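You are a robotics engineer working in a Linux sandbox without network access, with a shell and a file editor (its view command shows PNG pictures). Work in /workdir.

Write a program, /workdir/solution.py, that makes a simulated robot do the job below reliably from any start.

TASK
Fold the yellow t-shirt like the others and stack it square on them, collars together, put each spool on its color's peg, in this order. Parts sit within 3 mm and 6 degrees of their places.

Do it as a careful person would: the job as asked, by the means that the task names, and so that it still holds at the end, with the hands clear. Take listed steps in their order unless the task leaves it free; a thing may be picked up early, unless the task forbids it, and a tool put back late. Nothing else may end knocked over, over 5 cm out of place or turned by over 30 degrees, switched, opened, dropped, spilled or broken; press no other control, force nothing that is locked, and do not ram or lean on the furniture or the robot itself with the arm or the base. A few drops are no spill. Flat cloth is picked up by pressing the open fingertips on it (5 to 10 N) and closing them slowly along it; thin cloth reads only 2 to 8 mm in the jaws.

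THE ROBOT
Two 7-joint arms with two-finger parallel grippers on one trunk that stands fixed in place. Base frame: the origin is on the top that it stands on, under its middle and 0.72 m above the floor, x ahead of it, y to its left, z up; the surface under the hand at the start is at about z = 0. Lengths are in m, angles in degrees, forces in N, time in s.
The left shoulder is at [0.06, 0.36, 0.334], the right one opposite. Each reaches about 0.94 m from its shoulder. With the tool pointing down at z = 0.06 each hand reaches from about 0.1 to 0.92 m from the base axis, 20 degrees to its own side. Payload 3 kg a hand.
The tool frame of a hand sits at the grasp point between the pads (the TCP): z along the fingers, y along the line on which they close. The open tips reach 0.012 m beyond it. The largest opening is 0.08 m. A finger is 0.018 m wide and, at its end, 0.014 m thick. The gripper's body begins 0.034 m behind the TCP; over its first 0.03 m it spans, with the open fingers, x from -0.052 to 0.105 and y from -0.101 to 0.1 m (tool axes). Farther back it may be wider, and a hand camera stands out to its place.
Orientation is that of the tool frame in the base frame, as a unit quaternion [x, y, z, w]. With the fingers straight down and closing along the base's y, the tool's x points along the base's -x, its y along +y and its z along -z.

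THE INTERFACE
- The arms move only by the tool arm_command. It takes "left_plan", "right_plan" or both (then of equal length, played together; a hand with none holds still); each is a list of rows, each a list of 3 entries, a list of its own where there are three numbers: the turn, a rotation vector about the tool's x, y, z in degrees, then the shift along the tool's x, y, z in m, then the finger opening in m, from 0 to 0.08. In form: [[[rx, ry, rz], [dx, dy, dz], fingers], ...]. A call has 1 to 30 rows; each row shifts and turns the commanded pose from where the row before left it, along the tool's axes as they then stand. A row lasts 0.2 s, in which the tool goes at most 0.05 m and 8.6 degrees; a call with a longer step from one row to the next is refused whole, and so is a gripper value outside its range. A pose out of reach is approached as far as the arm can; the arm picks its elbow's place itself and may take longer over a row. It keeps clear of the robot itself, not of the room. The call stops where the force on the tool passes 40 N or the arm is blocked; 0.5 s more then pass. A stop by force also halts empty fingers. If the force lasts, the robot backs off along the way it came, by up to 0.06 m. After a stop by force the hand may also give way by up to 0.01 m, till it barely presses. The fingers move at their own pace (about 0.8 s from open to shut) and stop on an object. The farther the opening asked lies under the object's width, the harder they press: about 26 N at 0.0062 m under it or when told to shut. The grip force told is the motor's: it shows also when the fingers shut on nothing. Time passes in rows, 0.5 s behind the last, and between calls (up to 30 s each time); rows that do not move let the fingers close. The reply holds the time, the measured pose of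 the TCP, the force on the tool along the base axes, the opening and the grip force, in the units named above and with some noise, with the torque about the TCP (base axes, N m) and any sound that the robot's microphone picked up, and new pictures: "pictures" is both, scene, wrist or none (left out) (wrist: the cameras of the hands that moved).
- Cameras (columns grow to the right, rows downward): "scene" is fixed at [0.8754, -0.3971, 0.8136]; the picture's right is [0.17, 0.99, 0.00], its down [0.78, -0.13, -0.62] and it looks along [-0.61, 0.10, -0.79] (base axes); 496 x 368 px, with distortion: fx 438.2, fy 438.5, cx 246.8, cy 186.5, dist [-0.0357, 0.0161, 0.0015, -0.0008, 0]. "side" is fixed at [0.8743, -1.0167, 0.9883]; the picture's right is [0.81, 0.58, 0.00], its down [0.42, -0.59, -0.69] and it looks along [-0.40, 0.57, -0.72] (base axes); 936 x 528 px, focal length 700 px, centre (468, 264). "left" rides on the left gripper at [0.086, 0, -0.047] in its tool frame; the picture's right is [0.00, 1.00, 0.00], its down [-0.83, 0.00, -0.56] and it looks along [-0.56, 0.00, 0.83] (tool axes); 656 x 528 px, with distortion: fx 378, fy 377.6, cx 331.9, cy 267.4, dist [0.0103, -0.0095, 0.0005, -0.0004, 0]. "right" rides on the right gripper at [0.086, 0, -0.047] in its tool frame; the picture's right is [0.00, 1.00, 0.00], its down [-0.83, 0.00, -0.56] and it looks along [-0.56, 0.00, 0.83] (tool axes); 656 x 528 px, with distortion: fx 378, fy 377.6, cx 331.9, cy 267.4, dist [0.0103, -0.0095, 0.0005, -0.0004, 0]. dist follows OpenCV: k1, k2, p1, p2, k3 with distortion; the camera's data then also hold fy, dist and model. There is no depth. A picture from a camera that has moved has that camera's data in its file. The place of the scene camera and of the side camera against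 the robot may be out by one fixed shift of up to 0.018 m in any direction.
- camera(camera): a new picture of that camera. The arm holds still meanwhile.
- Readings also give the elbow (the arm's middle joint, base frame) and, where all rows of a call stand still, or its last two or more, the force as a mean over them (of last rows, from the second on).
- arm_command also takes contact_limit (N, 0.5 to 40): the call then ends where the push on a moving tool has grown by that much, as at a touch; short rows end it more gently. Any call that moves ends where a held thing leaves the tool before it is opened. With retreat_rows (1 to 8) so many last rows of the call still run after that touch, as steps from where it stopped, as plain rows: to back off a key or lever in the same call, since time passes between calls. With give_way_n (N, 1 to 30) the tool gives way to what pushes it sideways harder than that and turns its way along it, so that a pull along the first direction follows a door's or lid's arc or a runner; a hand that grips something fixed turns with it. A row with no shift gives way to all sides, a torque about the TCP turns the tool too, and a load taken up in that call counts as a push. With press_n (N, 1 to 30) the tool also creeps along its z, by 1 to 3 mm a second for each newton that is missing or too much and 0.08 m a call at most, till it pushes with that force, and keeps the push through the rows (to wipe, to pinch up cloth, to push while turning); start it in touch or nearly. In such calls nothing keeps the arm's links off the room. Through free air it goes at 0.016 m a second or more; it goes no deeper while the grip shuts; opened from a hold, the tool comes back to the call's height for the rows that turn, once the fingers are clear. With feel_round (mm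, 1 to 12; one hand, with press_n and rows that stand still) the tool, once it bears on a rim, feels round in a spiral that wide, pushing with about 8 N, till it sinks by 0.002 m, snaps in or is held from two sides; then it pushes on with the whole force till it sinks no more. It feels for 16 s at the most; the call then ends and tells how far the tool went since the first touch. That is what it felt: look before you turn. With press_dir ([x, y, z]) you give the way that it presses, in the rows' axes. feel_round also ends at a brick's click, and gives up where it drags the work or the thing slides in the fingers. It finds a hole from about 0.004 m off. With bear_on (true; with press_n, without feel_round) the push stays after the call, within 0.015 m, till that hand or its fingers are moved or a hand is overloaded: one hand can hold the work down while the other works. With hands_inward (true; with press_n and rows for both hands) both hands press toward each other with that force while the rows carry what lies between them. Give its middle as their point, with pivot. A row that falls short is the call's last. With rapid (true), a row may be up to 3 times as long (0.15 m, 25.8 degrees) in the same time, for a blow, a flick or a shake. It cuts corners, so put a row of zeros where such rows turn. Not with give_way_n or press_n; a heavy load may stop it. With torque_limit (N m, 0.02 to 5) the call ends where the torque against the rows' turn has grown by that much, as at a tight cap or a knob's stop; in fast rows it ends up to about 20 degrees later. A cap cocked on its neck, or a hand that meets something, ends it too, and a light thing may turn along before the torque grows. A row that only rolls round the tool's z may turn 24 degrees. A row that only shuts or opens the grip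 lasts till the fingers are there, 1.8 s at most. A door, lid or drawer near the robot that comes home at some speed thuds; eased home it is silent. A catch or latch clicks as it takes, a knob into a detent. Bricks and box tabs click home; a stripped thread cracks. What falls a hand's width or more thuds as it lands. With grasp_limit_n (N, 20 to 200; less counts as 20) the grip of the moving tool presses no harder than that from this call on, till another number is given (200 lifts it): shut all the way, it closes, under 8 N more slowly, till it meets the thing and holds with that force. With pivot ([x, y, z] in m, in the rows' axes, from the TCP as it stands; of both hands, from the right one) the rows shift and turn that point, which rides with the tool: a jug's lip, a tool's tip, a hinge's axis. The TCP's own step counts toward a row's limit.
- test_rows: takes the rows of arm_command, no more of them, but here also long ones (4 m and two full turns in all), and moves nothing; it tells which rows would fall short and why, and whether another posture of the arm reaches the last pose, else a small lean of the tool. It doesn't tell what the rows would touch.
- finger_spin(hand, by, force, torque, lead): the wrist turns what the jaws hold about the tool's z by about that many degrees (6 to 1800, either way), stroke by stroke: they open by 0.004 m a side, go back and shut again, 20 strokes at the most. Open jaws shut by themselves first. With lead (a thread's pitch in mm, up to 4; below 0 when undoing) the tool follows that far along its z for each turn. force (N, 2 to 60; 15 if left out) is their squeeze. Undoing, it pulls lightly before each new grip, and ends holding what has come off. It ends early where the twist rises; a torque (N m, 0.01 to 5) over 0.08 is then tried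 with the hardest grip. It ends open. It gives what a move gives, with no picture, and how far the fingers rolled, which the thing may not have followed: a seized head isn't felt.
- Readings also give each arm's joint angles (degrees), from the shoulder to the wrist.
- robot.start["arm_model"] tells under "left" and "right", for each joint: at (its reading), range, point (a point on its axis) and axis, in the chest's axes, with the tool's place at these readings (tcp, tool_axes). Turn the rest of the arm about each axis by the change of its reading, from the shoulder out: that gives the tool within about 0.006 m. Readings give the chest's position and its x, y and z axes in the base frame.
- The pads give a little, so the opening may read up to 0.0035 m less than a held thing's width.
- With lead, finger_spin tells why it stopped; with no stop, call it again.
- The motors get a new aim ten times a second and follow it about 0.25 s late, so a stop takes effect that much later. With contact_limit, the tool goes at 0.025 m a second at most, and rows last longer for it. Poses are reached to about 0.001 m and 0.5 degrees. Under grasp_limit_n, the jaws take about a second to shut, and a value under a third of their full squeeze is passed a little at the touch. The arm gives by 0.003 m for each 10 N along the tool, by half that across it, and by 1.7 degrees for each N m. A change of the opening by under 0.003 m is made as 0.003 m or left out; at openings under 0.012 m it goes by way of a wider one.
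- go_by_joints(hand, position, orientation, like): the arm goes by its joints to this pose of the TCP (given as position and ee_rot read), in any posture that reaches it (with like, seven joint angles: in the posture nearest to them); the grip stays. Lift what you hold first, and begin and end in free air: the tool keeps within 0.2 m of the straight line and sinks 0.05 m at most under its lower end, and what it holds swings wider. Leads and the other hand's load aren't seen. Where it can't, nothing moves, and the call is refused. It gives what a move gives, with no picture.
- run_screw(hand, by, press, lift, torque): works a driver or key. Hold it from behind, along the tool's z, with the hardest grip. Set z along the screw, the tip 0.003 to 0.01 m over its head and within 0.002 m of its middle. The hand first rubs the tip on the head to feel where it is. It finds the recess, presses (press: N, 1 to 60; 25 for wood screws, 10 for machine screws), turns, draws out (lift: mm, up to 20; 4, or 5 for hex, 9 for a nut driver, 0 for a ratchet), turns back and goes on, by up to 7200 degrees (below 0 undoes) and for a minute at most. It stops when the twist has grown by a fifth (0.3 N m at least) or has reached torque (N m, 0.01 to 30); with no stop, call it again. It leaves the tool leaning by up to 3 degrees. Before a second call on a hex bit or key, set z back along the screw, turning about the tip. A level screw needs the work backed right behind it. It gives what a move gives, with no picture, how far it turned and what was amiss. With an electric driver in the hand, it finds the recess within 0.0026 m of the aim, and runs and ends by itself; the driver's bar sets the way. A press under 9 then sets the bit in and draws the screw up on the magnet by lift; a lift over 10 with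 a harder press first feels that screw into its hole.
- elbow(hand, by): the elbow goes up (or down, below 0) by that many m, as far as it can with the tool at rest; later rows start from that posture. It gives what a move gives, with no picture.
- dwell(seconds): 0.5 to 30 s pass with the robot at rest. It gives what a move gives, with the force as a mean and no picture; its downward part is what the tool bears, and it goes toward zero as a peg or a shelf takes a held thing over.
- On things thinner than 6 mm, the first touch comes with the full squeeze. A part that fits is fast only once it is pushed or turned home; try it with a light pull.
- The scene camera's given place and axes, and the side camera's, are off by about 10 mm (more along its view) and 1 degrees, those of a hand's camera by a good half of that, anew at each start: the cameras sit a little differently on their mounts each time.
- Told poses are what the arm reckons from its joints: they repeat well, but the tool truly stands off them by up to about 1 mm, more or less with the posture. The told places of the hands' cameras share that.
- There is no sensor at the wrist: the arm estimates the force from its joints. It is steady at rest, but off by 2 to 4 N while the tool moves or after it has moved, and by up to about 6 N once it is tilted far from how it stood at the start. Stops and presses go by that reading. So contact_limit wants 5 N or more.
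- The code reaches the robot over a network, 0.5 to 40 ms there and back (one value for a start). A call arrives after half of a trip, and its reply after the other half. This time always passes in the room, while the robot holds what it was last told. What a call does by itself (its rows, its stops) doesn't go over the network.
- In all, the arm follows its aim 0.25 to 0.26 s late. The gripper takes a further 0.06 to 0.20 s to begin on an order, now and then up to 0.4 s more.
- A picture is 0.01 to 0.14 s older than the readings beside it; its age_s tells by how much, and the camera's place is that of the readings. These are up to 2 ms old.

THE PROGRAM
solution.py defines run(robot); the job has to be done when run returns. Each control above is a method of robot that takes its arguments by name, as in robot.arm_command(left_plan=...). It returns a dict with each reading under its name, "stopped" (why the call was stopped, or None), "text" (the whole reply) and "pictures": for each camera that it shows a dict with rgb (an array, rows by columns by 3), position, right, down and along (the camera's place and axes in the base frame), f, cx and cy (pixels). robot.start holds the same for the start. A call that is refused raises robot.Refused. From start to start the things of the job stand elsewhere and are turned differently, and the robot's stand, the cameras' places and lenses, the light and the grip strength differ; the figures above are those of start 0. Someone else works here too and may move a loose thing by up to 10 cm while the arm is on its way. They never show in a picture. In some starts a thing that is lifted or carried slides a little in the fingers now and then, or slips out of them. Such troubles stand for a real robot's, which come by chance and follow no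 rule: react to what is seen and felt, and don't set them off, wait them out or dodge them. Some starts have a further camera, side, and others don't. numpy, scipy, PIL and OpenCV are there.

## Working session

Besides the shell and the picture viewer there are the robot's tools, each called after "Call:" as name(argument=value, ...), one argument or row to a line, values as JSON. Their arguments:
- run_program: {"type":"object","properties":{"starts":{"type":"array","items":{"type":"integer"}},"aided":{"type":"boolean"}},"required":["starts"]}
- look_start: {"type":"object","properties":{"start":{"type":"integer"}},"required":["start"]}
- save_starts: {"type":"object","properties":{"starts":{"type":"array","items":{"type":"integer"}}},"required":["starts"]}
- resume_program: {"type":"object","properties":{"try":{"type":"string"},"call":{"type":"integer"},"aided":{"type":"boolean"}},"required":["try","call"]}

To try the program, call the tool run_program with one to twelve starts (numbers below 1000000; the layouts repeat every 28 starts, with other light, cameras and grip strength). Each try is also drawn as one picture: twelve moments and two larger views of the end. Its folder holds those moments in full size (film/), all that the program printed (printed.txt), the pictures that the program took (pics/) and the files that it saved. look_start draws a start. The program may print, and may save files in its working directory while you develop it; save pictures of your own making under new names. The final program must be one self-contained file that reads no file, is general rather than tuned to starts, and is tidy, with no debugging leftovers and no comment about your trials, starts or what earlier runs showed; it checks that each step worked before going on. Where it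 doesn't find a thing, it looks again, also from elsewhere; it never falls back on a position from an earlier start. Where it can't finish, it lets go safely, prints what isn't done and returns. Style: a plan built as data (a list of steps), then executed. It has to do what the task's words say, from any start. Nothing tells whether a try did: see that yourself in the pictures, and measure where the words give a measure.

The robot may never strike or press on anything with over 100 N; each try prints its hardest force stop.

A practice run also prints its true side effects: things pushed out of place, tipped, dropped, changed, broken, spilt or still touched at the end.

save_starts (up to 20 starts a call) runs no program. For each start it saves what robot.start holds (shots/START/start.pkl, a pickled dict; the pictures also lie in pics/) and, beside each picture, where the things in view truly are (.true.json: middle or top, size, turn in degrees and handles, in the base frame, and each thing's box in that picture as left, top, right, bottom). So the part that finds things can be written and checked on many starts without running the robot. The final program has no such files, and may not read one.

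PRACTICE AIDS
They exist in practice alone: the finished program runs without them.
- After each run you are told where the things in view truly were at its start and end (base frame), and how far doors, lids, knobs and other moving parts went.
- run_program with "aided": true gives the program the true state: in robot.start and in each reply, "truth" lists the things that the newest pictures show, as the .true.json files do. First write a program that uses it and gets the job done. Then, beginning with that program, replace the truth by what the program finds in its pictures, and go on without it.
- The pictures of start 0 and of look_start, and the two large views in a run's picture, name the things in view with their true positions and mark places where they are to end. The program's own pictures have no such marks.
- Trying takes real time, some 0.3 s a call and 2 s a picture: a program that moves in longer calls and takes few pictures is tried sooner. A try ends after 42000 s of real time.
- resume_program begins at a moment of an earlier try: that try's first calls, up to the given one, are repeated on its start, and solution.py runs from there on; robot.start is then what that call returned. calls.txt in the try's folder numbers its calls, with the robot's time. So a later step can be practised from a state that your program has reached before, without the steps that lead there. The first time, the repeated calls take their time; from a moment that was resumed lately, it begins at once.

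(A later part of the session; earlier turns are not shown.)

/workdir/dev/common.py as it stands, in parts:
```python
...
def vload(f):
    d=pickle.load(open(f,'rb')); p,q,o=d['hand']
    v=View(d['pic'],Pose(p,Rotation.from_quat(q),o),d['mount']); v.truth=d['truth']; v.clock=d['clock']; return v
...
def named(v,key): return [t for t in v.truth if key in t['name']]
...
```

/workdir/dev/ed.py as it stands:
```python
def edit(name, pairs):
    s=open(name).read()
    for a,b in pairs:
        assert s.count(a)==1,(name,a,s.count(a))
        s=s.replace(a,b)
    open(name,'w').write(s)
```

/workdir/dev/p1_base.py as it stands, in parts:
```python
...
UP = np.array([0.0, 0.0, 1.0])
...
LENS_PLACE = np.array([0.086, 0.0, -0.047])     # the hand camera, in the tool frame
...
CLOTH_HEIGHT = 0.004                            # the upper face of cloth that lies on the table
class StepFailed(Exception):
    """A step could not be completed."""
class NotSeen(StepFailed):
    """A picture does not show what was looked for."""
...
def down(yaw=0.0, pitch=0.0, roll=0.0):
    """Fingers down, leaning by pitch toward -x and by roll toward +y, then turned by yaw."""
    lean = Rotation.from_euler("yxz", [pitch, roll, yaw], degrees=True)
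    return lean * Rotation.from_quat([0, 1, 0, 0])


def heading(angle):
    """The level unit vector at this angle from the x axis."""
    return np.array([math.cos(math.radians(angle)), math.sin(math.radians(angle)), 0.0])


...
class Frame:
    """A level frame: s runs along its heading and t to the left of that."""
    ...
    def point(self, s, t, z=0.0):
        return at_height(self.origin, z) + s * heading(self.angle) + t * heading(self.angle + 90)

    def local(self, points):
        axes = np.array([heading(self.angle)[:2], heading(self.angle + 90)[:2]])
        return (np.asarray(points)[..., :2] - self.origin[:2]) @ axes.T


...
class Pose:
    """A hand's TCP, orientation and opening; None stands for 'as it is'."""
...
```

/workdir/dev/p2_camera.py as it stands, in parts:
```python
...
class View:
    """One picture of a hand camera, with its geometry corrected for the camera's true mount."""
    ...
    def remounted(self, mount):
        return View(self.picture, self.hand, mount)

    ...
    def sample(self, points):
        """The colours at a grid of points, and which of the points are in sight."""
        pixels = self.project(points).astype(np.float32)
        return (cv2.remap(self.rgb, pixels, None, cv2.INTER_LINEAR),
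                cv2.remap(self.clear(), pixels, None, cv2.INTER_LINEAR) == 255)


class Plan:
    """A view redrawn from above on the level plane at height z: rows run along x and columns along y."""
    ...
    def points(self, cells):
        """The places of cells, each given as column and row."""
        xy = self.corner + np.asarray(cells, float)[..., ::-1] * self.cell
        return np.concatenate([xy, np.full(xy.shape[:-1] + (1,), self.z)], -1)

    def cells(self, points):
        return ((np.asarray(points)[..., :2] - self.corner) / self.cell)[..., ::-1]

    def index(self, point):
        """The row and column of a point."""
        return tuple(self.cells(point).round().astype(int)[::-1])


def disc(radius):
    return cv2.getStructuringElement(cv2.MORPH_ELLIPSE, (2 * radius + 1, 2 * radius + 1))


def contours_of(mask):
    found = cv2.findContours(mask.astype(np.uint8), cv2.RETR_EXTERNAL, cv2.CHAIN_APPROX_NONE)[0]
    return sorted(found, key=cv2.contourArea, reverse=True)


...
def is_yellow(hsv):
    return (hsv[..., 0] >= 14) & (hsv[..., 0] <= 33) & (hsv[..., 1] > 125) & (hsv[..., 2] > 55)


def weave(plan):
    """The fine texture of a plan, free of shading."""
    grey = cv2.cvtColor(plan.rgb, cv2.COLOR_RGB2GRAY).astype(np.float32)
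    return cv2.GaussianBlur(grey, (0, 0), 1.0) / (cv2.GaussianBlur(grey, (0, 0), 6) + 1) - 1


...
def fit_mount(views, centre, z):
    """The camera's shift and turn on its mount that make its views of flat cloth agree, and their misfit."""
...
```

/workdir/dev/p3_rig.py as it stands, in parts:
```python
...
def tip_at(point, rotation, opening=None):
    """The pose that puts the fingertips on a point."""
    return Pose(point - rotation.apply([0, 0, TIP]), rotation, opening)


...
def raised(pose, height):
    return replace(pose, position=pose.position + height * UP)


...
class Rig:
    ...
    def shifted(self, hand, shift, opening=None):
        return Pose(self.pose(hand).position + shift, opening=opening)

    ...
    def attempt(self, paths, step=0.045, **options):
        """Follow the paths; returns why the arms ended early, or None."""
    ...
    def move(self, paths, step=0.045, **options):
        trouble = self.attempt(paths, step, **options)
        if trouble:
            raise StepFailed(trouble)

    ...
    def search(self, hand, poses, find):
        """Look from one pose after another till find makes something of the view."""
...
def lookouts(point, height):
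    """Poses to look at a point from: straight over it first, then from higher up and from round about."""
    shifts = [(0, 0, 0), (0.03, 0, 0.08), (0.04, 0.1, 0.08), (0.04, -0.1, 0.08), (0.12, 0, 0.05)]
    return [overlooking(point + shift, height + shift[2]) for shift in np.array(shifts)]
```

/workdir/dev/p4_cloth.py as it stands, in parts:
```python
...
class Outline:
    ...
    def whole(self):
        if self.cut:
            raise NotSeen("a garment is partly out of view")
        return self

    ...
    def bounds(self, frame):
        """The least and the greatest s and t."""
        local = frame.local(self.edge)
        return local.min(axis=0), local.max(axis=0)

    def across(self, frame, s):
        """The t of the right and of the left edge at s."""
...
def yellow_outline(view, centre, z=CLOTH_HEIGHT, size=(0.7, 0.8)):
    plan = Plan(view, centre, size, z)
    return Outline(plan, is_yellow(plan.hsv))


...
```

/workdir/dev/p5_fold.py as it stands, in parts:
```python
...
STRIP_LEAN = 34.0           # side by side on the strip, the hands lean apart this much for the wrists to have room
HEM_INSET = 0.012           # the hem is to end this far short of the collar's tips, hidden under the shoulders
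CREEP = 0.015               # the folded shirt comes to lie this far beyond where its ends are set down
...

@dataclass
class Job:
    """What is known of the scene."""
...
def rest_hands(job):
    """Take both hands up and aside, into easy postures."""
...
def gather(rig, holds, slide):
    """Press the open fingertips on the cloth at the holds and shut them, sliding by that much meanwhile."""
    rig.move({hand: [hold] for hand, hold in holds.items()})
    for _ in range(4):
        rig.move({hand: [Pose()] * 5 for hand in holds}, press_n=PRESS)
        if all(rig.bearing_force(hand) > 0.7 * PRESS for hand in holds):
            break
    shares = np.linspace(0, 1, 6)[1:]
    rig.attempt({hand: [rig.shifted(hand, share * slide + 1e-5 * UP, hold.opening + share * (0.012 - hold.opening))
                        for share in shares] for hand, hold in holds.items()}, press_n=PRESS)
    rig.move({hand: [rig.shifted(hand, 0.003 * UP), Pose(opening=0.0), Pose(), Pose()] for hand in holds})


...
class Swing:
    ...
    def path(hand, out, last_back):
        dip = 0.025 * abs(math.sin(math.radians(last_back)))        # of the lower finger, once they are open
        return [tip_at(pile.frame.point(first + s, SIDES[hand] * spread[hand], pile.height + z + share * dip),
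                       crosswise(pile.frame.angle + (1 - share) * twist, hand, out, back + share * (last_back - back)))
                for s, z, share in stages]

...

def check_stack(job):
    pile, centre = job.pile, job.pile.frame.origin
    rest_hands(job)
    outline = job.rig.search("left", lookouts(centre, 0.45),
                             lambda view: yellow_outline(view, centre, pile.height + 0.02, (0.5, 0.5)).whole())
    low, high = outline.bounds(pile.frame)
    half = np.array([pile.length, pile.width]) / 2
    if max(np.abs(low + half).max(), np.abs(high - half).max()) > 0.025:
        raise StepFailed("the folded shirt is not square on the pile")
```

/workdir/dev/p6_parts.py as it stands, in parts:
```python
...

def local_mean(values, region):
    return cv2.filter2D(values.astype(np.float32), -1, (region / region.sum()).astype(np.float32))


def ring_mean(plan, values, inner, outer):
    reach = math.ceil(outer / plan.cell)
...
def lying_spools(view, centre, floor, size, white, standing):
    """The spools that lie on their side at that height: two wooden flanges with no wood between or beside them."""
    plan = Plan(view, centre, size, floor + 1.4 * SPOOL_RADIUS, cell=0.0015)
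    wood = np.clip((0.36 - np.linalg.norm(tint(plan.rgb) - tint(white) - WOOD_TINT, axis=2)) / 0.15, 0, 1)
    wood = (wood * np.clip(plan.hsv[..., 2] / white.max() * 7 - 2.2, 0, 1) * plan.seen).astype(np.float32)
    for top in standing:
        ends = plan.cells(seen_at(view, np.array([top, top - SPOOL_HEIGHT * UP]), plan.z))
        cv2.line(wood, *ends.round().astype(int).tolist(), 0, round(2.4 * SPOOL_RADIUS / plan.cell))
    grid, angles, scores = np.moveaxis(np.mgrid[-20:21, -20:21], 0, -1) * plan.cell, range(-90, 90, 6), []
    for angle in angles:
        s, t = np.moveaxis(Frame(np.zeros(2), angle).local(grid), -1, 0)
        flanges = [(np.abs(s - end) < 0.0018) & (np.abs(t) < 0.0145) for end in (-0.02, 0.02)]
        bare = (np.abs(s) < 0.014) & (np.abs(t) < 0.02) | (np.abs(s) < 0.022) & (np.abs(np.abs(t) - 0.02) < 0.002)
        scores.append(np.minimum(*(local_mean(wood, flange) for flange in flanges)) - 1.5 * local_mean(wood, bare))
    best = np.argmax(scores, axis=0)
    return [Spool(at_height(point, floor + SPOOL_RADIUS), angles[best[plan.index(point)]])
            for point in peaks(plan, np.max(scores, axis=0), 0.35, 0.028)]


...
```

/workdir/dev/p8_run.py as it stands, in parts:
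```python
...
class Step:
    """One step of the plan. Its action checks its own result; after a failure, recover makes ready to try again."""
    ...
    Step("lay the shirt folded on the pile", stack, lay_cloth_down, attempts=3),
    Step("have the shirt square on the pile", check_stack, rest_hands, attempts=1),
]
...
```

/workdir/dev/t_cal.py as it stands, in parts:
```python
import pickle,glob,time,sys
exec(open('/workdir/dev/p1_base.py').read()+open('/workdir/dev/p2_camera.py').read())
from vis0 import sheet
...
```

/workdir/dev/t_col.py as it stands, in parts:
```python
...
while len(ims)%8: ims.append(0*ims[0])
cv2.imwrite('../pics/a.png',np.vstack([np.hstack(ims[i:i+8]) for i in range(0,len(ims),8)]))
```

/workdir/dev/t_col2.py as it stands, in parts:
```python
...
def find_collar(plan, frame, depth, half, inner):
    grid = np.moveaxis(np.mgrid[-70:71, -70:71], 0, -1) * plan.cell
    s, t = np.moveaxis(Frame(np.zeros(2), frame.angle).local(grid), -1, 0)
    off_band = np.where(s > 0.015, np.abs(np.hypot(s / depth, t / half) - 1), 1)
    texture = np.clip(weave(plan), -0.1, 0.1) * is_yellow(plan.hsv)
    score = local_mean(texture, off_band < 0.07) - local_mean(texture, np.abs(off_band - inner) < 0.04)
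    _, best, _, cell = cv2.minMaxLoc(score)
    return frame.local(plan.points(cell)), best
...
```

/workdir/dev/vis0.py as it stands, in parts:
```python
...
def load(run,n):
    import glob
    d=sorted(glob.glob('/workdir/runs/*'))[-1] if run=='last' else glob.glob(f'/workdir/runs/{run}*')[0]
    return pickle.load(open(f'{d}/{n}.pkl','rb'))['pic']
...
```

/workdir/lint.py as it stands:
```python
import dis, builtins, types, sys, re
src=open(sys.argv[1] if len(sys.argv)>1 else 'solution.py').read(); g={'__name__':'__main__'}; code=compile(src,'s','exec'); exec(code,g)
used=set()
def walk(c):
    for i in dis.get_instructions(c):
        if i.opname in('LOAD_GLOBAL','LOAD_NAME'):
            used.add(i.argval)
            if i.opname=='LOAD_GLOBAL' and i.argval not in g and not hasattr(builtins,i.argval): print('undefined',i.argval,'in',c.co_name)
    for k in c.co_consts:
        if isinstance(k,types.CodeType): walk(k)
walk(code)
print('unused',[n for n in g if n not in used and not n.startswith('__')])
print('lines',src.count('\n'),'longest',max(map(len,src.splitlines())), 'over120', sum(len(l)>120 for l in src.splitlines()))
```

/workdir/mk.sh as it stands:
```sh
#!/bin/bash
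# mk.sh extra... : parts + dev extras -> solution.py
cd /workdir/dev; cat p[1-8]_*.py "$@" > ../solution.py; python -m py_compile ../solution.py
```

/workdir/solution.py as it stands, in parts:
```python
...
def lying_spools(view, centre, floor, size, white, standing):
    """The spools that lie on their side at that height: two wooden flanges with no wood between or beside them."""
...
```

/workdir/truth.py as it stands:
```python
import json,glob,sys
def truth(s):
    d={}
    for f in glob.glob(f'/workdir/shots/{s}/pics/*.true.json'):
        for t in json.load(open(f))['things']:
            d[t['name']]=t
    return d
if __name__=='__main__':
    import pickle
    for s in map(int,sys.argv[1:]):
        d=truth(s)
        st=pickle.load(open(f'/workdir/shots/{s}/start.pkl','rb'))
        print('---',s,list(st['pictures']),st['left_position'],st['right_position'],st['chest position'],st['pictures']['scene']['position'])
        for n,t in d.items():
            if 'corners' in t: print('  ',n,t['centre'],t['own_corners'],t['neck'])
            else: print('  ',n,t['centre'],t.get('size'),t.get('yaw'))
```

```bash
cd /workdir/dev; mkdir -p old/r036; cp p[1-8]_*.py old/r036/; python - <<'EOF'
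from ed import edit
LM='''def local_mean(values, region):
    return cv2.filter2D(values.astype(np.float32), -1, (region / region.sum()).astype(np.float32))


'''
edit('p6_parts.py', [(LM,''),
('''    grid, angles, scores = np.moveaxis(np.mgrid[-20:21, -20:21], 0, -1) * plan.cell, range(-90, 90, 6), []
    for angle in angles:
        s, t = np.moveaxis(Frame(np.zeros(2), angle).local(grid), -1, 0)
''','''    angles, scores = range(-90, 90, 6), []
    for angle in angles:
        s, t = plan.window(0.03, angle)
''')])
edit('p2_camera.py', [
('''def contours_of(mask):''', LM+'''def contours_of(mask):'''),
('''        return tuple(self.cells(point).round().astype(int)[::-1])
''','''        return tuple(self.cells(point).round().astype(int)[::-1])

    def window(self, reach, angle):
        """The s and t of the cells within reach round a cell, with s along that heading."""
        count = round(reach / self.cell)
        grid = np.moveaxis(np.mgrid[-count:count + 1, -count:count + 1], 0, -1) * self.cell
        return np.moveaxis(Frame(np.zeros(2), angle).local(grid), -1, 0)
''')])
edit('p4_cloth.py', [
('''@dataclass
class Pile:''','''def find_collar(plan, frame):
    """The t of the yellow shirt's collar, open toward the frame's -s: a light band between two dark seams."""
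    s, t = plan.window(0.07, frame.angle)
    off_band = np.where(s > 0.015, np.abs(np.hypot(s / 0.055, t / 0.046) - 1), 1)
    texture = np.clip(weave(plan), -0.1, 0.1) * is_yellow(plan.hsv)
    score = local_mean(texture, off_band < 0.07) - local_mean(texture, np.abs(off_band - 0.18) < 0.04)
    _, best, _, cell = cv2.minMaxLoc(score)
    if best < 0.058:
        raise NotSeen("no collar shows on top")
    return frame.local(plan.points(cell))[1]


@dataclass
class Pile:''')])
s=open('p5_fold.py').read()
s=s[:s.index('def check_stack(job):')]+'''def inspect_stack(job):
    """How far the folded shirt's edges lie off the pile's at the most, and the t of its collar."""
    def find(view):
        outline = yellow_outline(view, centre, pile.height + 0.02, (0.5, 0.5)).whole()
        corners = np.outer([-0.5, 0.5], [pile.length, pile.width])
        return np.abs(outline.bounds(pile.frame) - corners).max(), find_collar(outline.plan, pile.frame)

    pile, centre = job.pile, job.pile.frame.origin
    return job.rig.search("left", lookouts(centre, 0.45), find)


def stroke_collar_in(job, collar):
    """Draw the folded shirt's upper half sideways with the open fingertips; it follows them part of the way."""
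    rig, pile = job.rig, job.pile
    touch = tip_at(pile.frame.point(-0.035, collar / 2, pile.height + 0.018), down(pile.frame.angle, 25), 0.06)
    stroke = np.clip(-1.3 * collar, -0.04, 0.04) * heading(pile.frame.angle + 90)
    rig.move({"left": [raised(touch, 0.08), raised(touch, 0.035)]})
    rig.attempt({"left": [touch]}, contact_limit=6)
    rig.attempt({"left": [rig.shifted("left", stroke), Pose(), Pose()]}, step=0.005)
    rig.move({"left": [rig.shifted("left", 0.06 * UP)]}, step=0.02)


def square_up(job):
    rest_hands(job)
    off_edges, collar = inspect_stack(job)
    if abs(collar) > 0.018:
        stroke_collar_in(job, collar)
        off_edges, collar = inspect_stack(job)
    if max(off_edges, abs(collar)) > 0.025:
        raise StepFailed("the folded shirt is not square on the pile")
'''
open('p5_fold.py','w').write(s)
edit('p5_fold.py', [
('HEM_INSET = 0.012 ','HEM_INSET = 0.018 '),
('''    rig.move({hand: [rig.shifted(hand, 0.003 * UP), Pose(opening=0.0), Pose(), Pose()] for hand in holds})
''','''    rig.attempt({hand: [rig.shifted(hand, 0.003 * UP)] for hand in holds})
    rig.move({hand: [Pose(opening=0.0), Pose(), Pose()] for hand in holds})
''')])
edit('p8_run.py', [('''Step("have the shirt square on the pile", check_stack, rest_hands, attempts=1),''','''Step("have the shirt square on the pile", square_up, rest_hands),''')])
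EOF
cat > t_col3.py <<'EOF'
from common import *
E=[]
for d in sorted(sum([glob.glob('/workdir/runs/%s_start*'%r) for r in ('021','028','033','035','036')],[])):
    if '#STEP have' not in open(d+'/log.txt').read(): continue
    V=[vload(f) for f in sorted(glob.glob(d+'/v*l.pkl'))]
    k=max(i for i,v in enumerate(V) if v.position[2]>.48); v=V[k+1]
    if not v.truth: continue
    b=named(v,'blue t-shirt')[0]; f=Frame(np.array(b['centre']),b['yaw']-90); n=f.local(np.array(named(v,'yellow')[0]['neck']))
    o=yellow_outline(v,f.origin,.056,(.5,.5))
    try: E.append(find_collar(o.plan,f)-n[1])
    except NotSeen: print(d,'not seen')
    np.abs(o.bounds(f)-np.outer([-.5,.5],[.22,.18])).max()
print(len(E),np.mean(E),np.std(E),np.min(E),np.max(E))
EOF
python t_col3.py; cd ..; ./mk.sh; python lint.py
```

```text
48 0.004933165392226981 0.002291112168966191 0.0005033770640307557 0.01200000000000001
unused ['run']
lines 1424 longest 120 over120 0
```

```bash
cd /workdir/dev; python - <<'EOF'
from ed import edit
edit('p5_fold.py', [
('''    rig.attempt({hand: [rig.shifted(hand, 0.003 * UP)] for hand in holds})
    rig.move({hand: [Pose(opening=0.0), Pose(), Pose()] for hand in holds})
''','''    shut = [Pose(opening=0.0), Pose(), Pose()]
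    if rig.attempt({hand: [rig.shifted(hand, 0.003 * UP)] + shut for hand in holds}):
        rig.move(dict.fromkeys(holds, shut))
''')])
EOF
python - <<'EOF'
import sys; sys.path.insert(0,'/workdir/dev')
from common import *
# the lying-spool finder must give the same as before the refactoring
import importlib, glob
old={}
for f in sorted(glob.glob('/workdir/dev/old/r036/p[0-9]_*.py')): exec(open(f).read(), old)
n=0
for f in sorted(glob.glob('/workdir/runs/035_start149/v*r.pkl'))[14:34]:
    v=vload(f); a=(v,np.array([.4,-.3,0]),0.0,(.5,.6),np.array([200.,200,200]),[])
    x=[(s.middle.round(4).tolist(),s.angle) for s in lying_spools(*a)]; y=[(s.middle.round(4).tolist(),s.angle) for s in old['lying_spools'](*a)]
    assert x==y; n+=len(x)
print('same',n)
EOF
cd ..; ./mk.sh; python lint.py; cp solution.py dev/old/final_v1.py
```

```text
same 31
unused ['run']
lines 1425 longest 120 over120 0
```

Call:
run_program(
  starts=[280,281,282,283,284,288,291,293,296,299,303,307],
)

```text
start 280: the program ran to its end; ended at 393 s after 247 calls; force stops 0; side effects: none; picture: runs/037_start280/film.png
truly, at the start (base frame, m): yellow t-shirt middle [0.356, -0.155, 0.002], its own corners (two of the hem, then the upper outer ends) [[0.587, 0.012, 0.002], [0.588, -0.321, 0.002], [0.241, -0.407, 0.003], [0.241, 0.097, 0.003]], the middle of its top edge [0.153, -0.155, 0.002], 100% lying open; red darning spool middle [0.464, -0.394, 0.022], turned 51.0 degrees; green darning spool middle [0.381, -0.367, 0.022], turned 131.0 degrees; white darning spool middle [0.436, -0.514, 0.022], turned 121.0 degrees; blue darning spool middle [0.53, -0.477, 0.022], turned -44.0 degrees; orange darning spool middle [0.394, -0.683, 0.022], turned -78.0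 degrees; purple darning spool middle [0.517, -0.661, 0.022], turned -88.0 degrees; spool peg board middle [0.28, -0.54, 0.029], turned 90.0 degrees; folded blue t-shirt middle [0.449, 0.257, 0.031], turned 111.0 degrees
truly, at the end (base frame, m): yellow t-shirt middle [0.451, 0.251, 0.054], its own corners (two of the hem, then the upper outer ends) [[0.39, 0.175, 0.05], [0.335, 0.259, 0.045], [0.415, 0.222, 0.047], [0.397, 0.263, 0.052]], the middle of its top edge [0.347, 0.212, 0.043], 28% lying open; red darning spool middle [0.247, -0.593, 0.044], turned 20.0 degrees; green darning spool middle [0.248, -0.54, 0.044], turned 130.0 degrees; white darning spool middle [0.25, -0.487, 0.044], turned 109.0 degrees; blue darning spool middle [0.314, -0.595, 0.044], turned -74.0 degrees; orange darning spool middle [0.314, -0.542, 0.044], turned -110.0 degrees; purple darning spool middle [0.315, -0.488, 0.044], turned -109.0 degrees; folded blue t-shirt middle [0.449, 0.257, 0.031], turned 111.0 degrees; folded green t-shirt middle [0.446, 0.264, 0.01], turned 109.0 degrees; spool peg board middle [0.281, -0.541, 0.029], turned 89.0 degrees

start 281: the program ran to its end; ended at 418 s after 274 calls; force stops 0; side effects: none; picture: runs/037_start281/film.png
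truly, at the start (base frame, m): yellow t-shirt middle [0.356, -0.055, 0.002], its own corners (two of the hem, then the upper outer ends) [[0.587, 0.112, 0.002], [0.588, -0.221, 0.002], [0.241, -0.307, 0.003], [0.241, 0.197, 0.003]], the middle of its top edge [0.153, -0.055, 0.002], 100% lying open; red darning spool middle [0.383, -0.364, 0.022], turned 115.0 degrees; green darning spool middle [0.455, -0.48, 0.022], turned -65.0 degrees; white darning spool middle [0.54, -0.314, 0.022], turned -90.0 degrees; blue darning spool middle [0.477, -0.255, 0.022], turned 69.0 degrees; orange darning spool middle [0.529, -0.548, 0.022], turned -21.0 degrees; purple darning spool middle [0.566, -0.41, 0.022], turned -144.0 degrees; spool peg board middle [0.28, -0.44, 0.029], turned 90.0 degrees
truly, at the end (base frame, m): yellow t-shirt middle [0.459, 0.316, 0.053], its own corners (two of the hem, then the upper outer ends) [[0.364, 0.287, 0.05], [0.352, 0.334, 0.045], [0.408, 0.266, 0.052], [0.409, 0.367, 0.055]], the middle of its top edge [0.351, 0.331, 0.047], 26% lying open; red darning spool middle [0.247, -0.497, 0.044], turned 83.0 degrees; green darning spool middle [0.246, -0.443, 0.044], turned -96.0 degrees; white darning spool middle [0.246, -0.389, 0.044], turned -57.0 degrees; blue darning spool middle [0.312, -0.497, 0.044], turned 38.0 degrees; orange darning spool middle [0.312, -0.443, 0.044], turned -50.0 degrees; purple darning spool middle [0.312, -0.389, 0.044], turned -154.0 degrees; folded blue t-shirt middle [0.453, 0.335, 0.031], turned 88.0 degrees; folded green t-shirt middle [0.454, 0.346, 0.01], turned 85.0 degrees; spool peg board middle [0.28, -0.443, 0.029], turned 90.0 degrees
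put the white spool on its peg, attempt 1: the spool no longer stands where it did

start 282: the program ran to its end; ended at 347 s after 240 calls; force stops 0; side effects: none; picture: runs/037_start282/film.png
truly, at the start (base frame, m): yellow t-shirt middle [0.356, -0.105, 0.002], its own corners (two of the hem, then the upper outer ends) [[0.587, 0.062, 0.002], [0.587, -0.271, 0.002], [0.241, -0.357, 0.003], [0.241, 0.147, 0.003]], the middle of its top edge [0.153, -0.105, 0.002], 100% lying open; red darning spool middle [0.378, -0.332, 0.022], turned 78.0 degrees; green darning spool middle [0.38, -0.545, 0.022], turned -74.0 degrees; white darning spool middle [0.469, -0.354, 0.022], turned 131.0 degrees; blue darning spool middle [0.448, -0.455, 0.022], turned 10.0 degrees; orange darning spool middle [0.409, -0.395, 0.022], turned -118.0 degrees; purple darning spool middle [0.421, -0.6, 0.022], turned -20.0 degrees; spool peg board middle [0.28, -0.49, 0.029], turned 90.0 degrees; folded blue t-shirt middle [0.431, 0.283, 0.031], turned 113.0 degrees; folded green t-shirt middle [0.429, 0.291, 0.01], turned 110.0 degrees
truly, at the end (base frame, m): yellow t-shirt middle [0.435, 0.288, 0.054], its own corners (two of the hem, then the upper outer ends) [[0.36, 0.214, 0.053], [0.337, 0.266, 0.048], [0.406, 0.224, 0.057], [0.383, 0.329, 0.056]], the middle of its top edge [0.333, 0.246, 0.045], 28% lying open; red darning spool middle [0.25, -0.541, 0.044], turned 58.0 degrees; green darning spool middle [0.25, -0.488, 0.044], turned -105.0 degrees; white darning spool middle [0.249, -0.434, 0.044], turned 111.0 degrees; blue darning spool middle [0.315, -0.541, 0.044], turned -9.0 degrees; orange darning spool middle [0.315, -0.488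, 0.044], turned -137.0 degrees; purple darning spool middle [0.315, -0.433, 0.044], turned -40.0 degrees; folded blue t-shirt middle [0.431, 0.283, 0.031], turned 113.0 degrees; folded green t-shirt middle [0.429, 0.291, 0.01], turned 110.0 degrees; spool peg board middle [0.282, -0.488, 0.029], turned 90.0 degrees

start 283: the program ran to its end; ended at 353 s after 247 calls; force stops 0; side effects: none; picture: runs/037_start283/film.png
truly, at the start (base frame, m): yellow t-shirt middle [0.356, -0.055, 0.002], its own corners (two of the hem, then the upper outer ends) [[0.587, 0.112, 0.002], [0.588, -0.221, 0.002], [0.241, -0.307, 0.003], [0.241, 0.197, 0.003]], the middle of its top edge [0.153, -0.055, 0.002], 100% lying open; red darning spool middle [0.47, -0.419, 0.022], turned 114.0 degrees; green darning spool middle [0.554, -0.365, 0.022], turned 23.0 degrees; white darning spool middle [0.39, -0.553, 0.022], turned -169.0 degrees; blue darning spool middle [0.414, -0.479, 0.022], turned -99.0 degrees; orange darning spool middle [0.431, -0.349, 0.022], turned -119.0 degrees; purple darning spool middle [0.58, -0.475, 0.022], turned 50.0 degrees; spool peg board middle [0.28, -0.44, 0.029], turned 90.0 degrees
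truly, at the end (base frame, m): yellow t-shirt middle [0.355, 0.331, 0.052], its own corners (two of the hem, then the upper outer ends) [[0.281, 0.269, 0.05], [0.264, 0.316, 0.052], [0.311, 0.277, 0.052], [0.287, 0.341, 0.058]], the middle of its top edge [0.249, 0.289, 0.038], 29% lying open; red darning spool middle [0.248, -0.494, 0.044], turned 94.0 degrees; green darning spool middle [0.249, -0.44, 0.044], turned 3.0 degrees; white darning spool middle [0.248, -0.387, 0.044], turned 172.0 degrees; blue darning spool middle [0.315, -0.494, 0.044], turned -119.0 degrees; orange darning spool middle [0.314, -0.44, 0.044], turned -137.0 degrees; purple darning spool middle [0.314, -0.386, 0.044], turned 31.0 degrees; folded green t-shirt middle [0.357, 0.337, 0.01], turned 107.0 degrees; spool peg board middle [0.281, -0.44, 0.029], turned 90.0 degrees

start 284: the program ran to its end; ended at 386 s after 247 calls; force stops 0; side effects: none; picture: runs/037_start284/film.png
truly, at the start (base frame, m): yellow t-shirt middle [0.356, -0.055, 0.002], its own corners (two of the hem, then the upper outer ends) [[0.587, 0.112, 0.002], [0.588, -0.221, 0.002], [0.241, -0.307, 0.003], [0.241, 0.197, 0.003]], the middle of its top edge [0.153, -0.055, 0.002], 100% lying open; red darning spool middle [0.297, -0.572, 0.022], turned -10.0 degrees; green darning spool middle [0.414, -0.278, 0.022], turned -115.0 degrees; white darning spool middle [0.458, -0.509, 0.022], turned -118.0 degrees; blue darning spool middle [0.414, -0.39, 0.022], turned -59.0 degrees; orange darning spool middle [0.388, -0.496, 0.022], turned -176.0 degrees; purple darning spool middle [0.583, -0.278, 0.022], turned -47.0 degrees; spool peg board middle [0.28, -0.44, 0.029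], turned 90.0 degrees
truly, at the end (base frame, m): yellow t-shirt middle [0.425, 0.356, 0.053], its own corners (two of the hem, then the upper outer ends) [[0.356, 0.273, 0.05], [0.319, 0.316, 0.05], [0.414, 0.285, 0.051], [0.369, 0.379, 0.055]], the middle of its top edge [0.338, 0.289, 0.052], 27% lying open; red darning spool middle [0.245, -0.499, 0.044], turned -30.0 degrees; green darning spool middle [0.244, -0.445, 0.044], turned -138.0 degrees; white darning spool middle [0.242, -0.392, 0.044], turned -140.0 degrees; blue darning spool middle [0.31, -0.498, 0.044], turned -83.0 degrees; orange darning spool middle [0.309, -0.443, 0.044], turned 164.0 degrees; purple darning spool middle [0.308, -0.389, 0.044], turned -68.0 degrees; folded blue t-shirt middle [0.406, 0.348, 0.031], turned 121.0 degrees; folded green t-shirt middle [0.403, 0.36, 0.01], turned 118.0 degrees; spool peg board middle [0.276, -0.445, 0.029], turned 92.0 degrees

start 288: the program ran to its end; ended at 405 s after 249 calls; force stops 0; side effects: none; picture: runs/037_start288/film.png
truly, at the start (base frame, m): yellow t-shirt middle [0.356, -0.055, 0.002], its own corners (two of the hem, then the upper outer ends) [[0.587, 0.112, 0.002], [0.588, -0.221, 0.002], [0.241, -0.307, 0.003], [0.241, 0.197, 0.003]], the middle of its top edge [0.153, -0.055, 0.002], 100% lying open; red darning spool middle [0.563, -0.355, 0.022], turned -3.0 degrees; green darning spool middle [0.479, -0.426, 0.022], turned 96.0 degrees; white darning spool middle [0.377, -0.51, 0.022], turned -76.0 degrees; blue darning spool middle [0.43, -0.557, 0.022], turned -84.0 degrees; orange darning spool middle [0.394, -0.35, 0.022], turned 27.0 degrees; purple darning spool middle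 [0.435, -0.262, 0.022], turned 29.0 degrees; spool peg board middle [0.28, -0.44, 0.029], turned 90.0 degrees
truly, at the end (base frame, m): yellow t-shirt middle [0.478, 0.282, 0.054], its own corners (two of the hem, then the upper outer ends) [[0.389, 0.231, 0.05], [0.363, 0.305, 0.045], [0.431, 0.243, 0.051], [0.44, 0.334, 0.056]], the middle of its top edge [0.368, 0.275, 0.044], 26% lying open; red darning spool middle [0.248, -0.5, 0.044], turned -22.0 degrees; green darning spool middle [0.247, -0.446, 0.044], turned 77.0 degrees; white darning spool middle [0.244, -0.392, 0.044], turned -113.0 degrees; blue darning spool middle [0.314, -0.497, 0.044], turned -104.0 degrees; orange darning spool middle [0.311, -0.444, 0.044], turned 7.0 degrees; purple darning spool middle [0.309, -0.39, 0.044], turned 5.0 degrees; folded blue t-shirt middle [0.47, 0.285, 0.031], turned 96.0 degrees; folded green t-shirt middle [0.468, 0.289, 0.01], turned 94.0 degrees; spool peg board middle [0.279, -0.445, 0.029], turned 93.0 degrees

start 291: the program ran to its end; ended at 377 s after 250 calls; force stops 0; side effects: none; picture: runs/037_start291/film.png
truly, at the start (base frame, m): yellow t-shirt middle [0.356, -0.055, 0.002], its own corners (two of the hem, then the upper outer ends) [[0.587, 0.112, 0.002], [0.588, -0.221, 0.002], [0.241, -0.307, 0.003], [0.241, 0.197, 0.003]], the middle of its top edge [0.153, -0.055, 0.002], 100% lying open; red darning spool middle [0.533, -0.512, 0.022], turned 157.0 degrees; green darning spool middle [0.453, -0.437, 0.022], turned -174.0 degrees; white darning spool middle [0.396, -0.436, 0.022], turned -58.0 degrees; blue darning spool middle [0.542, -0.345, 0.022], turned -69.0 degrees; orange darning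 spool middle [0.506, -0.435, 0.022], turned 170.0 degrees; purple darning spool middle [0.348, -0.568, 0.022], turned 56.0 degrees; spool peg board middle [0.28, -0.44, 0.029], turned 90.0 degrees
truly, at the end (base frame, m): yellow t-shirt middle [0.339, 0.327, 0.053], its own corners (two of the hem, then the upper outer ends) [[0.249, 0.294, 0.05], [0.237, 0.375, 0.043], [0.288, 0.286, 0.053], [0.291, 0.372, 0.054]], the middle of its top edge [0.229, 0.346, 0.043], 27% lying open; red darning spool middle [0.243, -0.497, 0.044], turned 125.0 degrees; green darning spool middle [0.244, -0.443, 0.044], turned 167.0 degrees; white darning spool middle [0.245, -0.389, 0.044], turned -46.0 degrees; blue darning spool middle [0.308, -0.498, 0.044], turned -95.0 degrees; orange darning spool middle [0.31, -0.444, 0.044], turned 145.0 degrees; purple darning spool middle [0.311, -0.391, 0.044], turned 44.0 degrees; folded blue t-shirt middle [0.338, 0.341, 0.031], turned 85.0 degrees; folded green t-shirt middle [0.34, 0.355, 0.01], turned 82.0 degrees; spool peg board middle [0.277, -0.443, 0.029], turned 89.0 degrees

start 293: the program ran to its end; ended at 480 s after 329 calls; force stops 0; side effects: none; picture: runs/037_start293/film.png
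truly, at the start (base frame, m): yellow t-shirt middle [0.356, -0.155, 0.002], its own corners (two of the hem, then the upper outer ends) [[0.587, 0.012, 0.002], [0.587, -0.321, 0.002], [0.241, -0.407, 0.003], [0.241, 0.097, 0.003]], the middle of its top edge [0.153, -0.155, 0.002], 100% lying open; red darning spool middle [0.498, -0.409, 0.022], turned 47.0 degrees; green darning spool middle [0.382, -0.528, 0.022], turned 101.0 degrees; white darning spool middle [0.49, -0.603, 0.022], turned -109.0 degrees; blue darning spool middle [0.436, -0.627, 0.022], turned 173.0 degrees; orange darning spool middle [0.563, -0.408, 0.022], turned -101.0 degrees; purple darning spool middle [0.36, -0.408, 0.022], turned 109.0 degrees; spool peg board middle [0.28, -0.54, 0.029], turned 90.0 degrees
truly, at the end (base frame, m): yellow t-shirt middle [0.337, 0.216, 0.054], its own corners (two of the hem, then the upper outer ends) [[0.245, 0.192, 0.051], [0.239, 0.244, 0.049], [0.285, 0.183, 0.058], [0.292, 0.261, 0.055]], the middle of its top edge [0.232, 0.218, 0.043], 26% lying open; red darning spool middle [0.246, -0.594, 0.044], turned 35.0 degrees; green darning spool middle [0.248, -0.54, 0.044], turned 68.0 degrees; white darning spool middle [0.249, -0.487, 0.044], turned -121.0 degrees; blue darning spool middle [0.311, -0.596, 0.044], turned 144.0 degrees; orange darning spool middle [0.313, -0.542, 0.044], turned -126.0 degrees; purple darning spool middle [0.315, -0.488, 0.044], turned 58.0 degrees; spool peg board middle [0.28, -0.541, 0.029], turned 88.0 degrees; folded blue t-shirt middle [0.334, 0.218, 0.031], turned 88.0 degrees; folded green t-shirt middle [0.336, 0.229, 0.01], turned 85.0 degrees
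put the purple spool on its peg, attempt 1: stopped in row 6 (right hand): the held thing left the tool; the commanded pose is now the measured one
put the orange spool on its peg, attempt 1: the spool no longer stands where it did

start 296: the program ran to its end; ended at 333 s after 239 calls; force stops 0; side effects: none; picture: runs/037_start296/film.png
truly, at the start (base frame, m): yellow t-shirt middle [0.356, -0.055, 0.002], its own corners (two of the hem, then the upper outer ends) [[0.587, 0.112, 0.002], [0.588, -0.221, 0.002], [0.241, -0.307, 0.003], [0.241, 0.197, 0.003]], the middle of its top edge [0.153, -0.055, 0.002], 100% lying open; red darning spool middle [0.469, -0.331, 0.022], turned -93.0 degrees; green darning spool middle [0.398, -0.512, 0.022], turned 52.0 degrees; white darning spool middle [0.575, -0.495, 0.022], turned -94.0 degrees; blue darning spool middle [0.448, -0.443, 0.022], turned -60.0 degrees; orange darning spool middle [0.414, -0.341, 0.022], turned 90.0 degrees; purple darning spool middle [0.432, -0.58, 0.022], turned 2.0 degrees; spool peg board middle [0.28, -0.44, 0.029], turned 90.0 degrees
truly, at the end (base frame, m): yellow t-shirt middle [0.434, 0.316, 0.053], its own corners (two of the hem, then the upper outer ends) [[0.334, 0.245, 0.049], [0.312, 0.363, 0.062], [0.396, 0.271, 0.05], [0.398, 0.361, 0.057]], the middle of its top edge [0.329, 0.3, 0.052], 28% lying open; red darning spool middle [0.248, -0.493, 0.044], turned -124.0 degrees; green darning spool middle [0.248, -0.44, 0.044], turned 22.0 degrees; white darning spool middle [0.248, -0.386, 0.044], turned -104.0 degrees; blue darning spool middle [0.313, -0.493, 0.044], turned -90.0 degrees; orange darning spool middle [0.314,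 -0.44, 0.044], turned 59.0 degrees; purple darning spool middle [0.314, -0.386, 0.044], turned -10.0 degrees; folded blue t-shirt middle [0.421, 0.309, 0.031], turned 101.0 degrees; folded green t-shirt middle [0.419, 0.311, 0.01], turned 99.0 degrees; spool peg board middle [0.28, -0.44, 0.029], turned 90.0 degrees

start 299: the program ran to its end; ended at 345 s after 246 calls; force stops 0; side effects: none; picture: runs/037_start299/film.png
truly, at the start (base frame, m): yellow t-shirt middle [0.356, -0.155, 0.002], its own corners (two of the hem, then the upper outer ends) [[0.587, 0.012, 0.002], [0.588, -0.321, 0.002], [0.241, -0.407, 0.003], [0.241, 0.097, 0.003]], the middle of its top edge [0.153, -0.155, 0.002], 100% lying open; red darning spool middle [0.331, -0.409, 0.022], turned -88.0 degrees; green darning spool middle [0.568, -0.431, 0.022], turned 126.0 degrees; white darning spool middle [0.561, -0.567, 0.022], turned 157.0 degrees; blue darning spool middle [0.524, -0.365, 0.022], turned 41.0 degrees; orange darning spool middle [0.439, -0.435, 0.022], turned 88.0 degrees; purple darning spool middle [0.405, -0.585, 0.022], turned -52.0 degrees; spool peg board middle [0.28, -0.54, 0.029], turned 90.0 degrees; folded blue t-shirt middle [0.36, 0.234, 0.031], turned 88.0 degrees; folded green t-shirt middle [0.362, 0.245, 0.01], turned 86.0 degrees
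truly, at the end (base frame, m): yellow t-shirt middle [0.362, 0.229, 0.055], its own corners (two of the hem, then the upper outer ends) [[0.282, 0.197, 0.048], [0.256, 0.283, 0.044], [0.318, 0.215, 0.047], [0.308, 0.267, 0.052]], the middle of its top edge [0.252, 0.237, 0.043], 27% lying open; red darning spool middle [0.247, -0.594, 0.044], turned -118.0 degrees; green darning spool middle [0.247, -0.539, 0.044], turned 107.0 degrees; white darning spool middle [0.247, -0.486, 0.044], turned 137.0 degrees; blue darning spool middle [0.314, -0.594, 0.044], turned 21.0 degrees; orange darning spool middle [0.312, -0.54, 0.044], turned 64.0 degrees; purple darning spool middle [0.312, -0.486, 0.044], turned -72.0 degrees; folded blue t-shirt middle [0.36, 0.234, 0.031], turned 88.0 degrees; spool peg board middle [0.28, -0.54, 0.029], turned 90.0 degrees; folded green t-shirt middle [0.362, 0.245, 0.01], turned 86.0 degrees

start 303: the program ran to its end; ended at 413 s after 244 calls; force stops 0; side effects: none; picture: runs/037_start303/film.png
truly, at the start (base frame, m): yellow t-shirt middle [0.356, -0.155, 0.002], its own corners (two of the hem, then the upper outer ends) [[0.587, 0.012, 0.002], [0.588, -0.321, 0.002], [0.241, -0.407, 0.003], [0.241, 0.097, 0.003]], the middle of its top edge [0.153, -0.155, 0.002], 100% lying open; red darning spool middle [0.467, -0.562, 0.022], turned -104.0 degrees; green darning spool middle [0.466, -0.465, 0.022], turned 56.0 degrees; white darning spool middle [0.395, -0.568, 0.022], turned -106.0 degrees; blue darning spool middle [0.554, -0.483, 0.022], turned -81.0 degrees; orange darning spool middle [0.375, -0.38, 0.022], turned 87.0 degrees; purple darning spool middle [0.407, -0.451, 0.022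], turned 65.0 degrees; spool peg board middle [0.28, -0.54, 0.029], turned 90.0 degrees
truly, at the end (base frame, m): yellow t-shirt middle [0.365, 0.236, 0.053], its own corners (two of the hem, then the upper outer ends) [[0.294, 0.227, 0.053], [0.272, 0.307, 0.045], [0.303, 0.201, 0.051], [0.325, 0.29, 0.055]], the middle of its top edge [0.255, 0.262, 0.043], 27% lying open; red darning spool middle [0.244, -0.599, 0.044], turned -121.0 degrees; green darning spool middle [0.243, -0.545, 0.044], turned 58.0 degrees; white darning spool middle [0.241, -0.492, 0.044], turned -124.0 degrees; blue darning spool middle [0.309, -0.597, 0.044], turned -102.0 degrees; orange darning spool middle [0.308, -0.544, 0.044], turned 65.0 degrees; purple darning spool middle [0.307, -0.49, 0.044], turned 43.0 degrees; folded blue t-shirt middle [0.357, 0.238, 0.031], turned 77.0 degrees; folded green t-shirt middle [0.36, 0.248, 0.01], turned 74.0 degrees; spool peg board middle [0.275, -0.544, 0.029], turned 91.0 degrees

start 307: the program ran to its end; ended at 345 s after 250 calls; force stops 1, the hardest at 50 N; side effects: none; picture: runs/037_start307/film.png
truly, at the start (base frame, m): yellow t-shirt middle [0.356, -0.055, 0.002], its own corners (two of the hem, then the upper outer ends) [[0.587, 0.112, 0.002], [0.588, -0.221, 0.002], [0.241, -0.307, 0.003], [0.241, 0.197, 0.003]], the middle of its top edge [0.153, -0.055, 0.002], 100% lying open; red darning spool middle [0.44, -0.299, 0.022], turned -72.0 degrees; green darning spool middle [0.503, -0.402, 0.022], turned -14.0 degrees; white darning spool middle [0.557, -0.4, 0.022], turned 9.0 degrees; blue darning spool middle [0.395, -0.551, 0.022], turned 166.0 degrees; orange darning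 spool middle [0.554, -0.344, 0.022], turned -81.0 degrees; purple darning spool middle [0.423, -0.409, 0.022], turned -56.0 degrees; spool peg board middle [0.28, -0.44, 0.029], turned 90.0 degrees
truly, at the end (base frame, m): yellow t-shirt middle [0.415, 0.325, 0.056], its own corners (two of the hem, then the upper outer ends) [[0.329, 0.28, 0.054], [0.317, 0.338, 0.046], [0.364, 0.262, 0.054], [0.365, 0.352, 0.069]], the middle of its top edge [0.308, 0.3, 0.043], 27% lying open; red darning spool middle [0.248, -0.493, 0.044], turned -102.0 degrees; green darning spool middle [0.248, -0.44, 0.044], turned -46.0 degrees; white darning spool middle [0.247, -0.386, 0.044], turned 18.0 degrees; blue darning spool middle [0.314, -0.494, 0.044], turned 136.0 degrees; orange darning spool middle [0.314, -0.441, 0.044], turned -111.0 degrees; purple darning spool middle [0.313, -0.386, 0.044], turned -67.0 degrees; folded blue t-shirt middle [0.416, 0.326, 0.031], turned 100.0 degrees; folded green t-shirt middle [0.414, 0.328, 0.01], turned 97.0 degrees; spool peg board middle [0.281, -0.44, 0.029], turned 90.0 degrees
```

```bash
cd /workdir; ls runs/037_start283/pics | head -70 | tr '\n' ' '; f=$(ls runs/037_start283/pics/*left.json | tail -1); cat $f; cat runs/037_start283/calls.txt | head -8
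```

```text
000_left.json 000_left.png 000_right.json 000_right.png 000_scene.json 000_scene.png 000_side.json 000_side.png 004_left.json 004_left.png 009_right.json 009_right.png 013_right.json 013_right.png 016_right.json 016_right.png 020_right.json 020_right.png 026_right.json 026_right.png 030_right.json 030_right.png 035_left.json 035_left.png 038_left.json 038_left.png 042_left.json 042_left.png 045_left.json 045_left.png 050_left.json 050_left.png 054_left.json 054_left.png 057_left.json 057_left.png 061_left.json 061_left.png 064_left.json 064_left.png 069_left.json 069_left.png 087_left.json 087_left.png 097_left.json 097_left.png 099_right.json 099_right.png 107_left.json 107_left.png 110_left.json 110_left.png 114_left.json 114_left.png 117_left.json 117_left.png 122_left.json 122_left.png 153_left.json 153_left.png 158_right.json 158_right.png 161_right.json 161_right.png 164_right.json 164_right.png 168_right.json 168_right.png 172_right.json 172_right.png {"position": [0.3598, 0.3321, 0.4485], "right": [0.0081, 1.0, 0.0007], "down": [0.9864, -0.0081, 0.1644], "along": [0.1644, -0.0007, -0.9864], "f": 378.0, "cx": 331.9, "cy": 267.4, "fy": 377.6, "dist": [0.0103, -0.0095, 0.0005, -0.0004, 0], "model": "radial", "age_s": 0.106}1 1.2 s arm_command
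2 2.7 s arm_command
3 3.8 s dwell
4 3.8 s camera
5 7.5 s arm_command
6 10.0 s arm_command
7 11.0 s dwell
8 11.1 s camera
```

```bash
cd /workdir/dev; cat > t_fin.py <<'EOF'
# t_fin.py RUN: final packets of a run of the tidy program, from its own pictures; the pile's place from the saved truth
from common import *
import json
from PIL import Image
from truth import truth
CAM=Rotation.from_matrix(np.column_stack([[0,1,0],[-.83,0,-.56],[-.56,0,.83]]))
def pv(f,mount=np.zeros(6)):
    p=json.load(open(f)); p['rgb']=np.array(Image.open(f[:-4]+'png').convert('RGB'))
    r=Rotation.from_matrix(np.column_stack([p[k] for k in('right','down','along')]))*CAM.inv()
    return View(p,Pose(np.array(p['position'])-r.apply(LENS_PLACE),r,.08),mount)
def pile_of(s):
    for x in (s%28,s%28+28):
        try: b=[t for t in truth(x).values() if 'blue t-shirt' in t['name']] if isinstance(truth(x),dict) else [t for t in truth(x) if 'blue t-shirt' in t['name']]
        except Exception: b=[]
        if b: return Frame(np.array(b[0]['centre']),b[0]['yaw']-90)
KNOWN={3:(.359,.331,109),1:(.453,.335,88),4:(.406,.348,121),6:(.459,.333,88),7:(.377,.352,82),8:(.47,.285,96),9:(.364,.338,103),11:(.338,.341,85),12:(.454,.329,100),13:(.334,.218,88),14:(.415,.347,90),15:(.46,.248,101),16:(.421,.309,101),17:(.364,.351,62),18:(.399,.258,68),20:(.384,.323,103),21:(.334,.243,113),22:(.369,.363,95),23:(.357,.238,77),24:(.444,.345,78),25:(.371,.242,79),26:(.417,.331,68),27:(.416,.326,100),0:(.449,.257,111),2:(.431,.283,113),5:(.467,.276,90),19:(.36,.234,88),10:(.36,.34,97)}
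ims=[]
for d in sorted(glob.glob('/workdir/runs/%s_start*'%sys.argv[1])):
    s=int(d.split('start')[1]); F=sorted(glob.glob(d+'/pics/*left.json'))[1:]; V=[pv(f) for f in F]
    mid=yellow_outline(V[0],np.array([.365,-.08,0])).centre
    m,mis=fit_mount(V[1:5],mid+[.035,0,0],CLOTH_HEIGHT)
    V=[v.remounted(m) for v in V]; k=max(i for i,v in enumerate(V) if v.position[2]>.48); st,v=V[k],V[-1]
    x,y,a=KNOWN[s%28]; f=Frame(np.array([x,y,0]),a-90)
    ss,tt=np.mgrid[-150:160:1,-140:140:1]*.001
    im=v.sample(f.point(ss[...,None],tt[...,None],0.058))[0].copy()
    P=lambda s_,t_:(int((t_+.14)/.001),int((s_+.15)/.001))
    cv2.rectangle(im,P(-.1145,-.0945),P(.1145,.0945),(255,0,0),1); cv2.putText(im,str(s),(5,20),0,.7,(255,255,255),2)
    o=yellow_outline(v,f.origin,.056,(.5,.5)); lo,hi=o.bounds(f)
    c=yellow_outline(st,np.array([.365,-.05,0])).centre
    ims.append(np.hstack([Plan(st,[.365,c[1]],(.496,.224),.004,.0016).rgb,im]))
    cols=[round(find_collar(yellow_outline(w,f.origin,.056,(.5,.5)).plan,f)*1000) for w in V[k+1:]]
    print(s,'mis %.4f'%mis,'edges s %3.0f %3.0f t %3.0f %3.0f'%(lo[0]*1000+114.5,hi[0]*1000-114.5,lo[1]*1000+94.5,hi[1]*1000-94.5),'size %3.0f %3.0f'%tuple((hi-lo)*1000-[229,189]),'w',[round(np.ptp(o.across(f,x))*1000) for x in(-.06,0,.08)],'collar',cols)
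while len(ims)%4: ims.append(0*ims[0])
cv2.imwrite('../pics/a.png',np.vstack([np.hstack(ims[i:i+4]) for i in range(0,len(ims),4)])[...,::-1])
EOF
sed -i '/^from truth import/d; /^def pile_of/,/^        if b: return/d' t_fin.py; python t_fin.py 037
```

```text
280 mis 0.0001 edges s  -8 -14 t -10   0 size  -7  10 w [197, 184, 172] collar [31, -2]
281 mis 0.0001 edges s  -5  -5 t -13 -13 size  -0   0 w [188, 178, 163] collar [23, -6]
282 mis 0.0001 edges s  -4  -5 t   7   9 size  -2   2 w [190, 182, 170] collar [11]
283 mis 0.0001 edges s -11 -10 t  -6   6 size   1  12 w [200, 185, 171] collar [1]
284 mis 0.0001 edges s   8   9 t  -9  -4 size   1   5 w [193, 185, 165] collar [-11]
288 mis 0.0001 edges s  -1  -5 t  -5  -3 size  -3   1 w [189, 179, 169] collar [20, -2]
291 mis 0.0001 edges s  -6  -9 t -15  -7 size  -3   8 w [197, 179, 166] collar [23, -2]
293 mis 0.0001 edges s  -2  -9 t  -0   3 size  -7   3 w [190, 179, 169] collar [22, -1]
296 mis 0.0001 edges s   7  -0 t   1  12 size  -8  11 w [199, 194, 177] collar [14]
299 mis 0.0001 edges s  -6  -8 t  -8   0 size  -3   8 w [193, 179, 166] collar [18, 1]
303 mis 0.0002 edges s  -2   1 t   1   6 size   4   5 w [192, 179, 166] collar [6]
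307 mis 0.0001 edges s  -6 -10 t  -3  -3 size  -3  -1 w [187, 181, 168] collar [-3]
```

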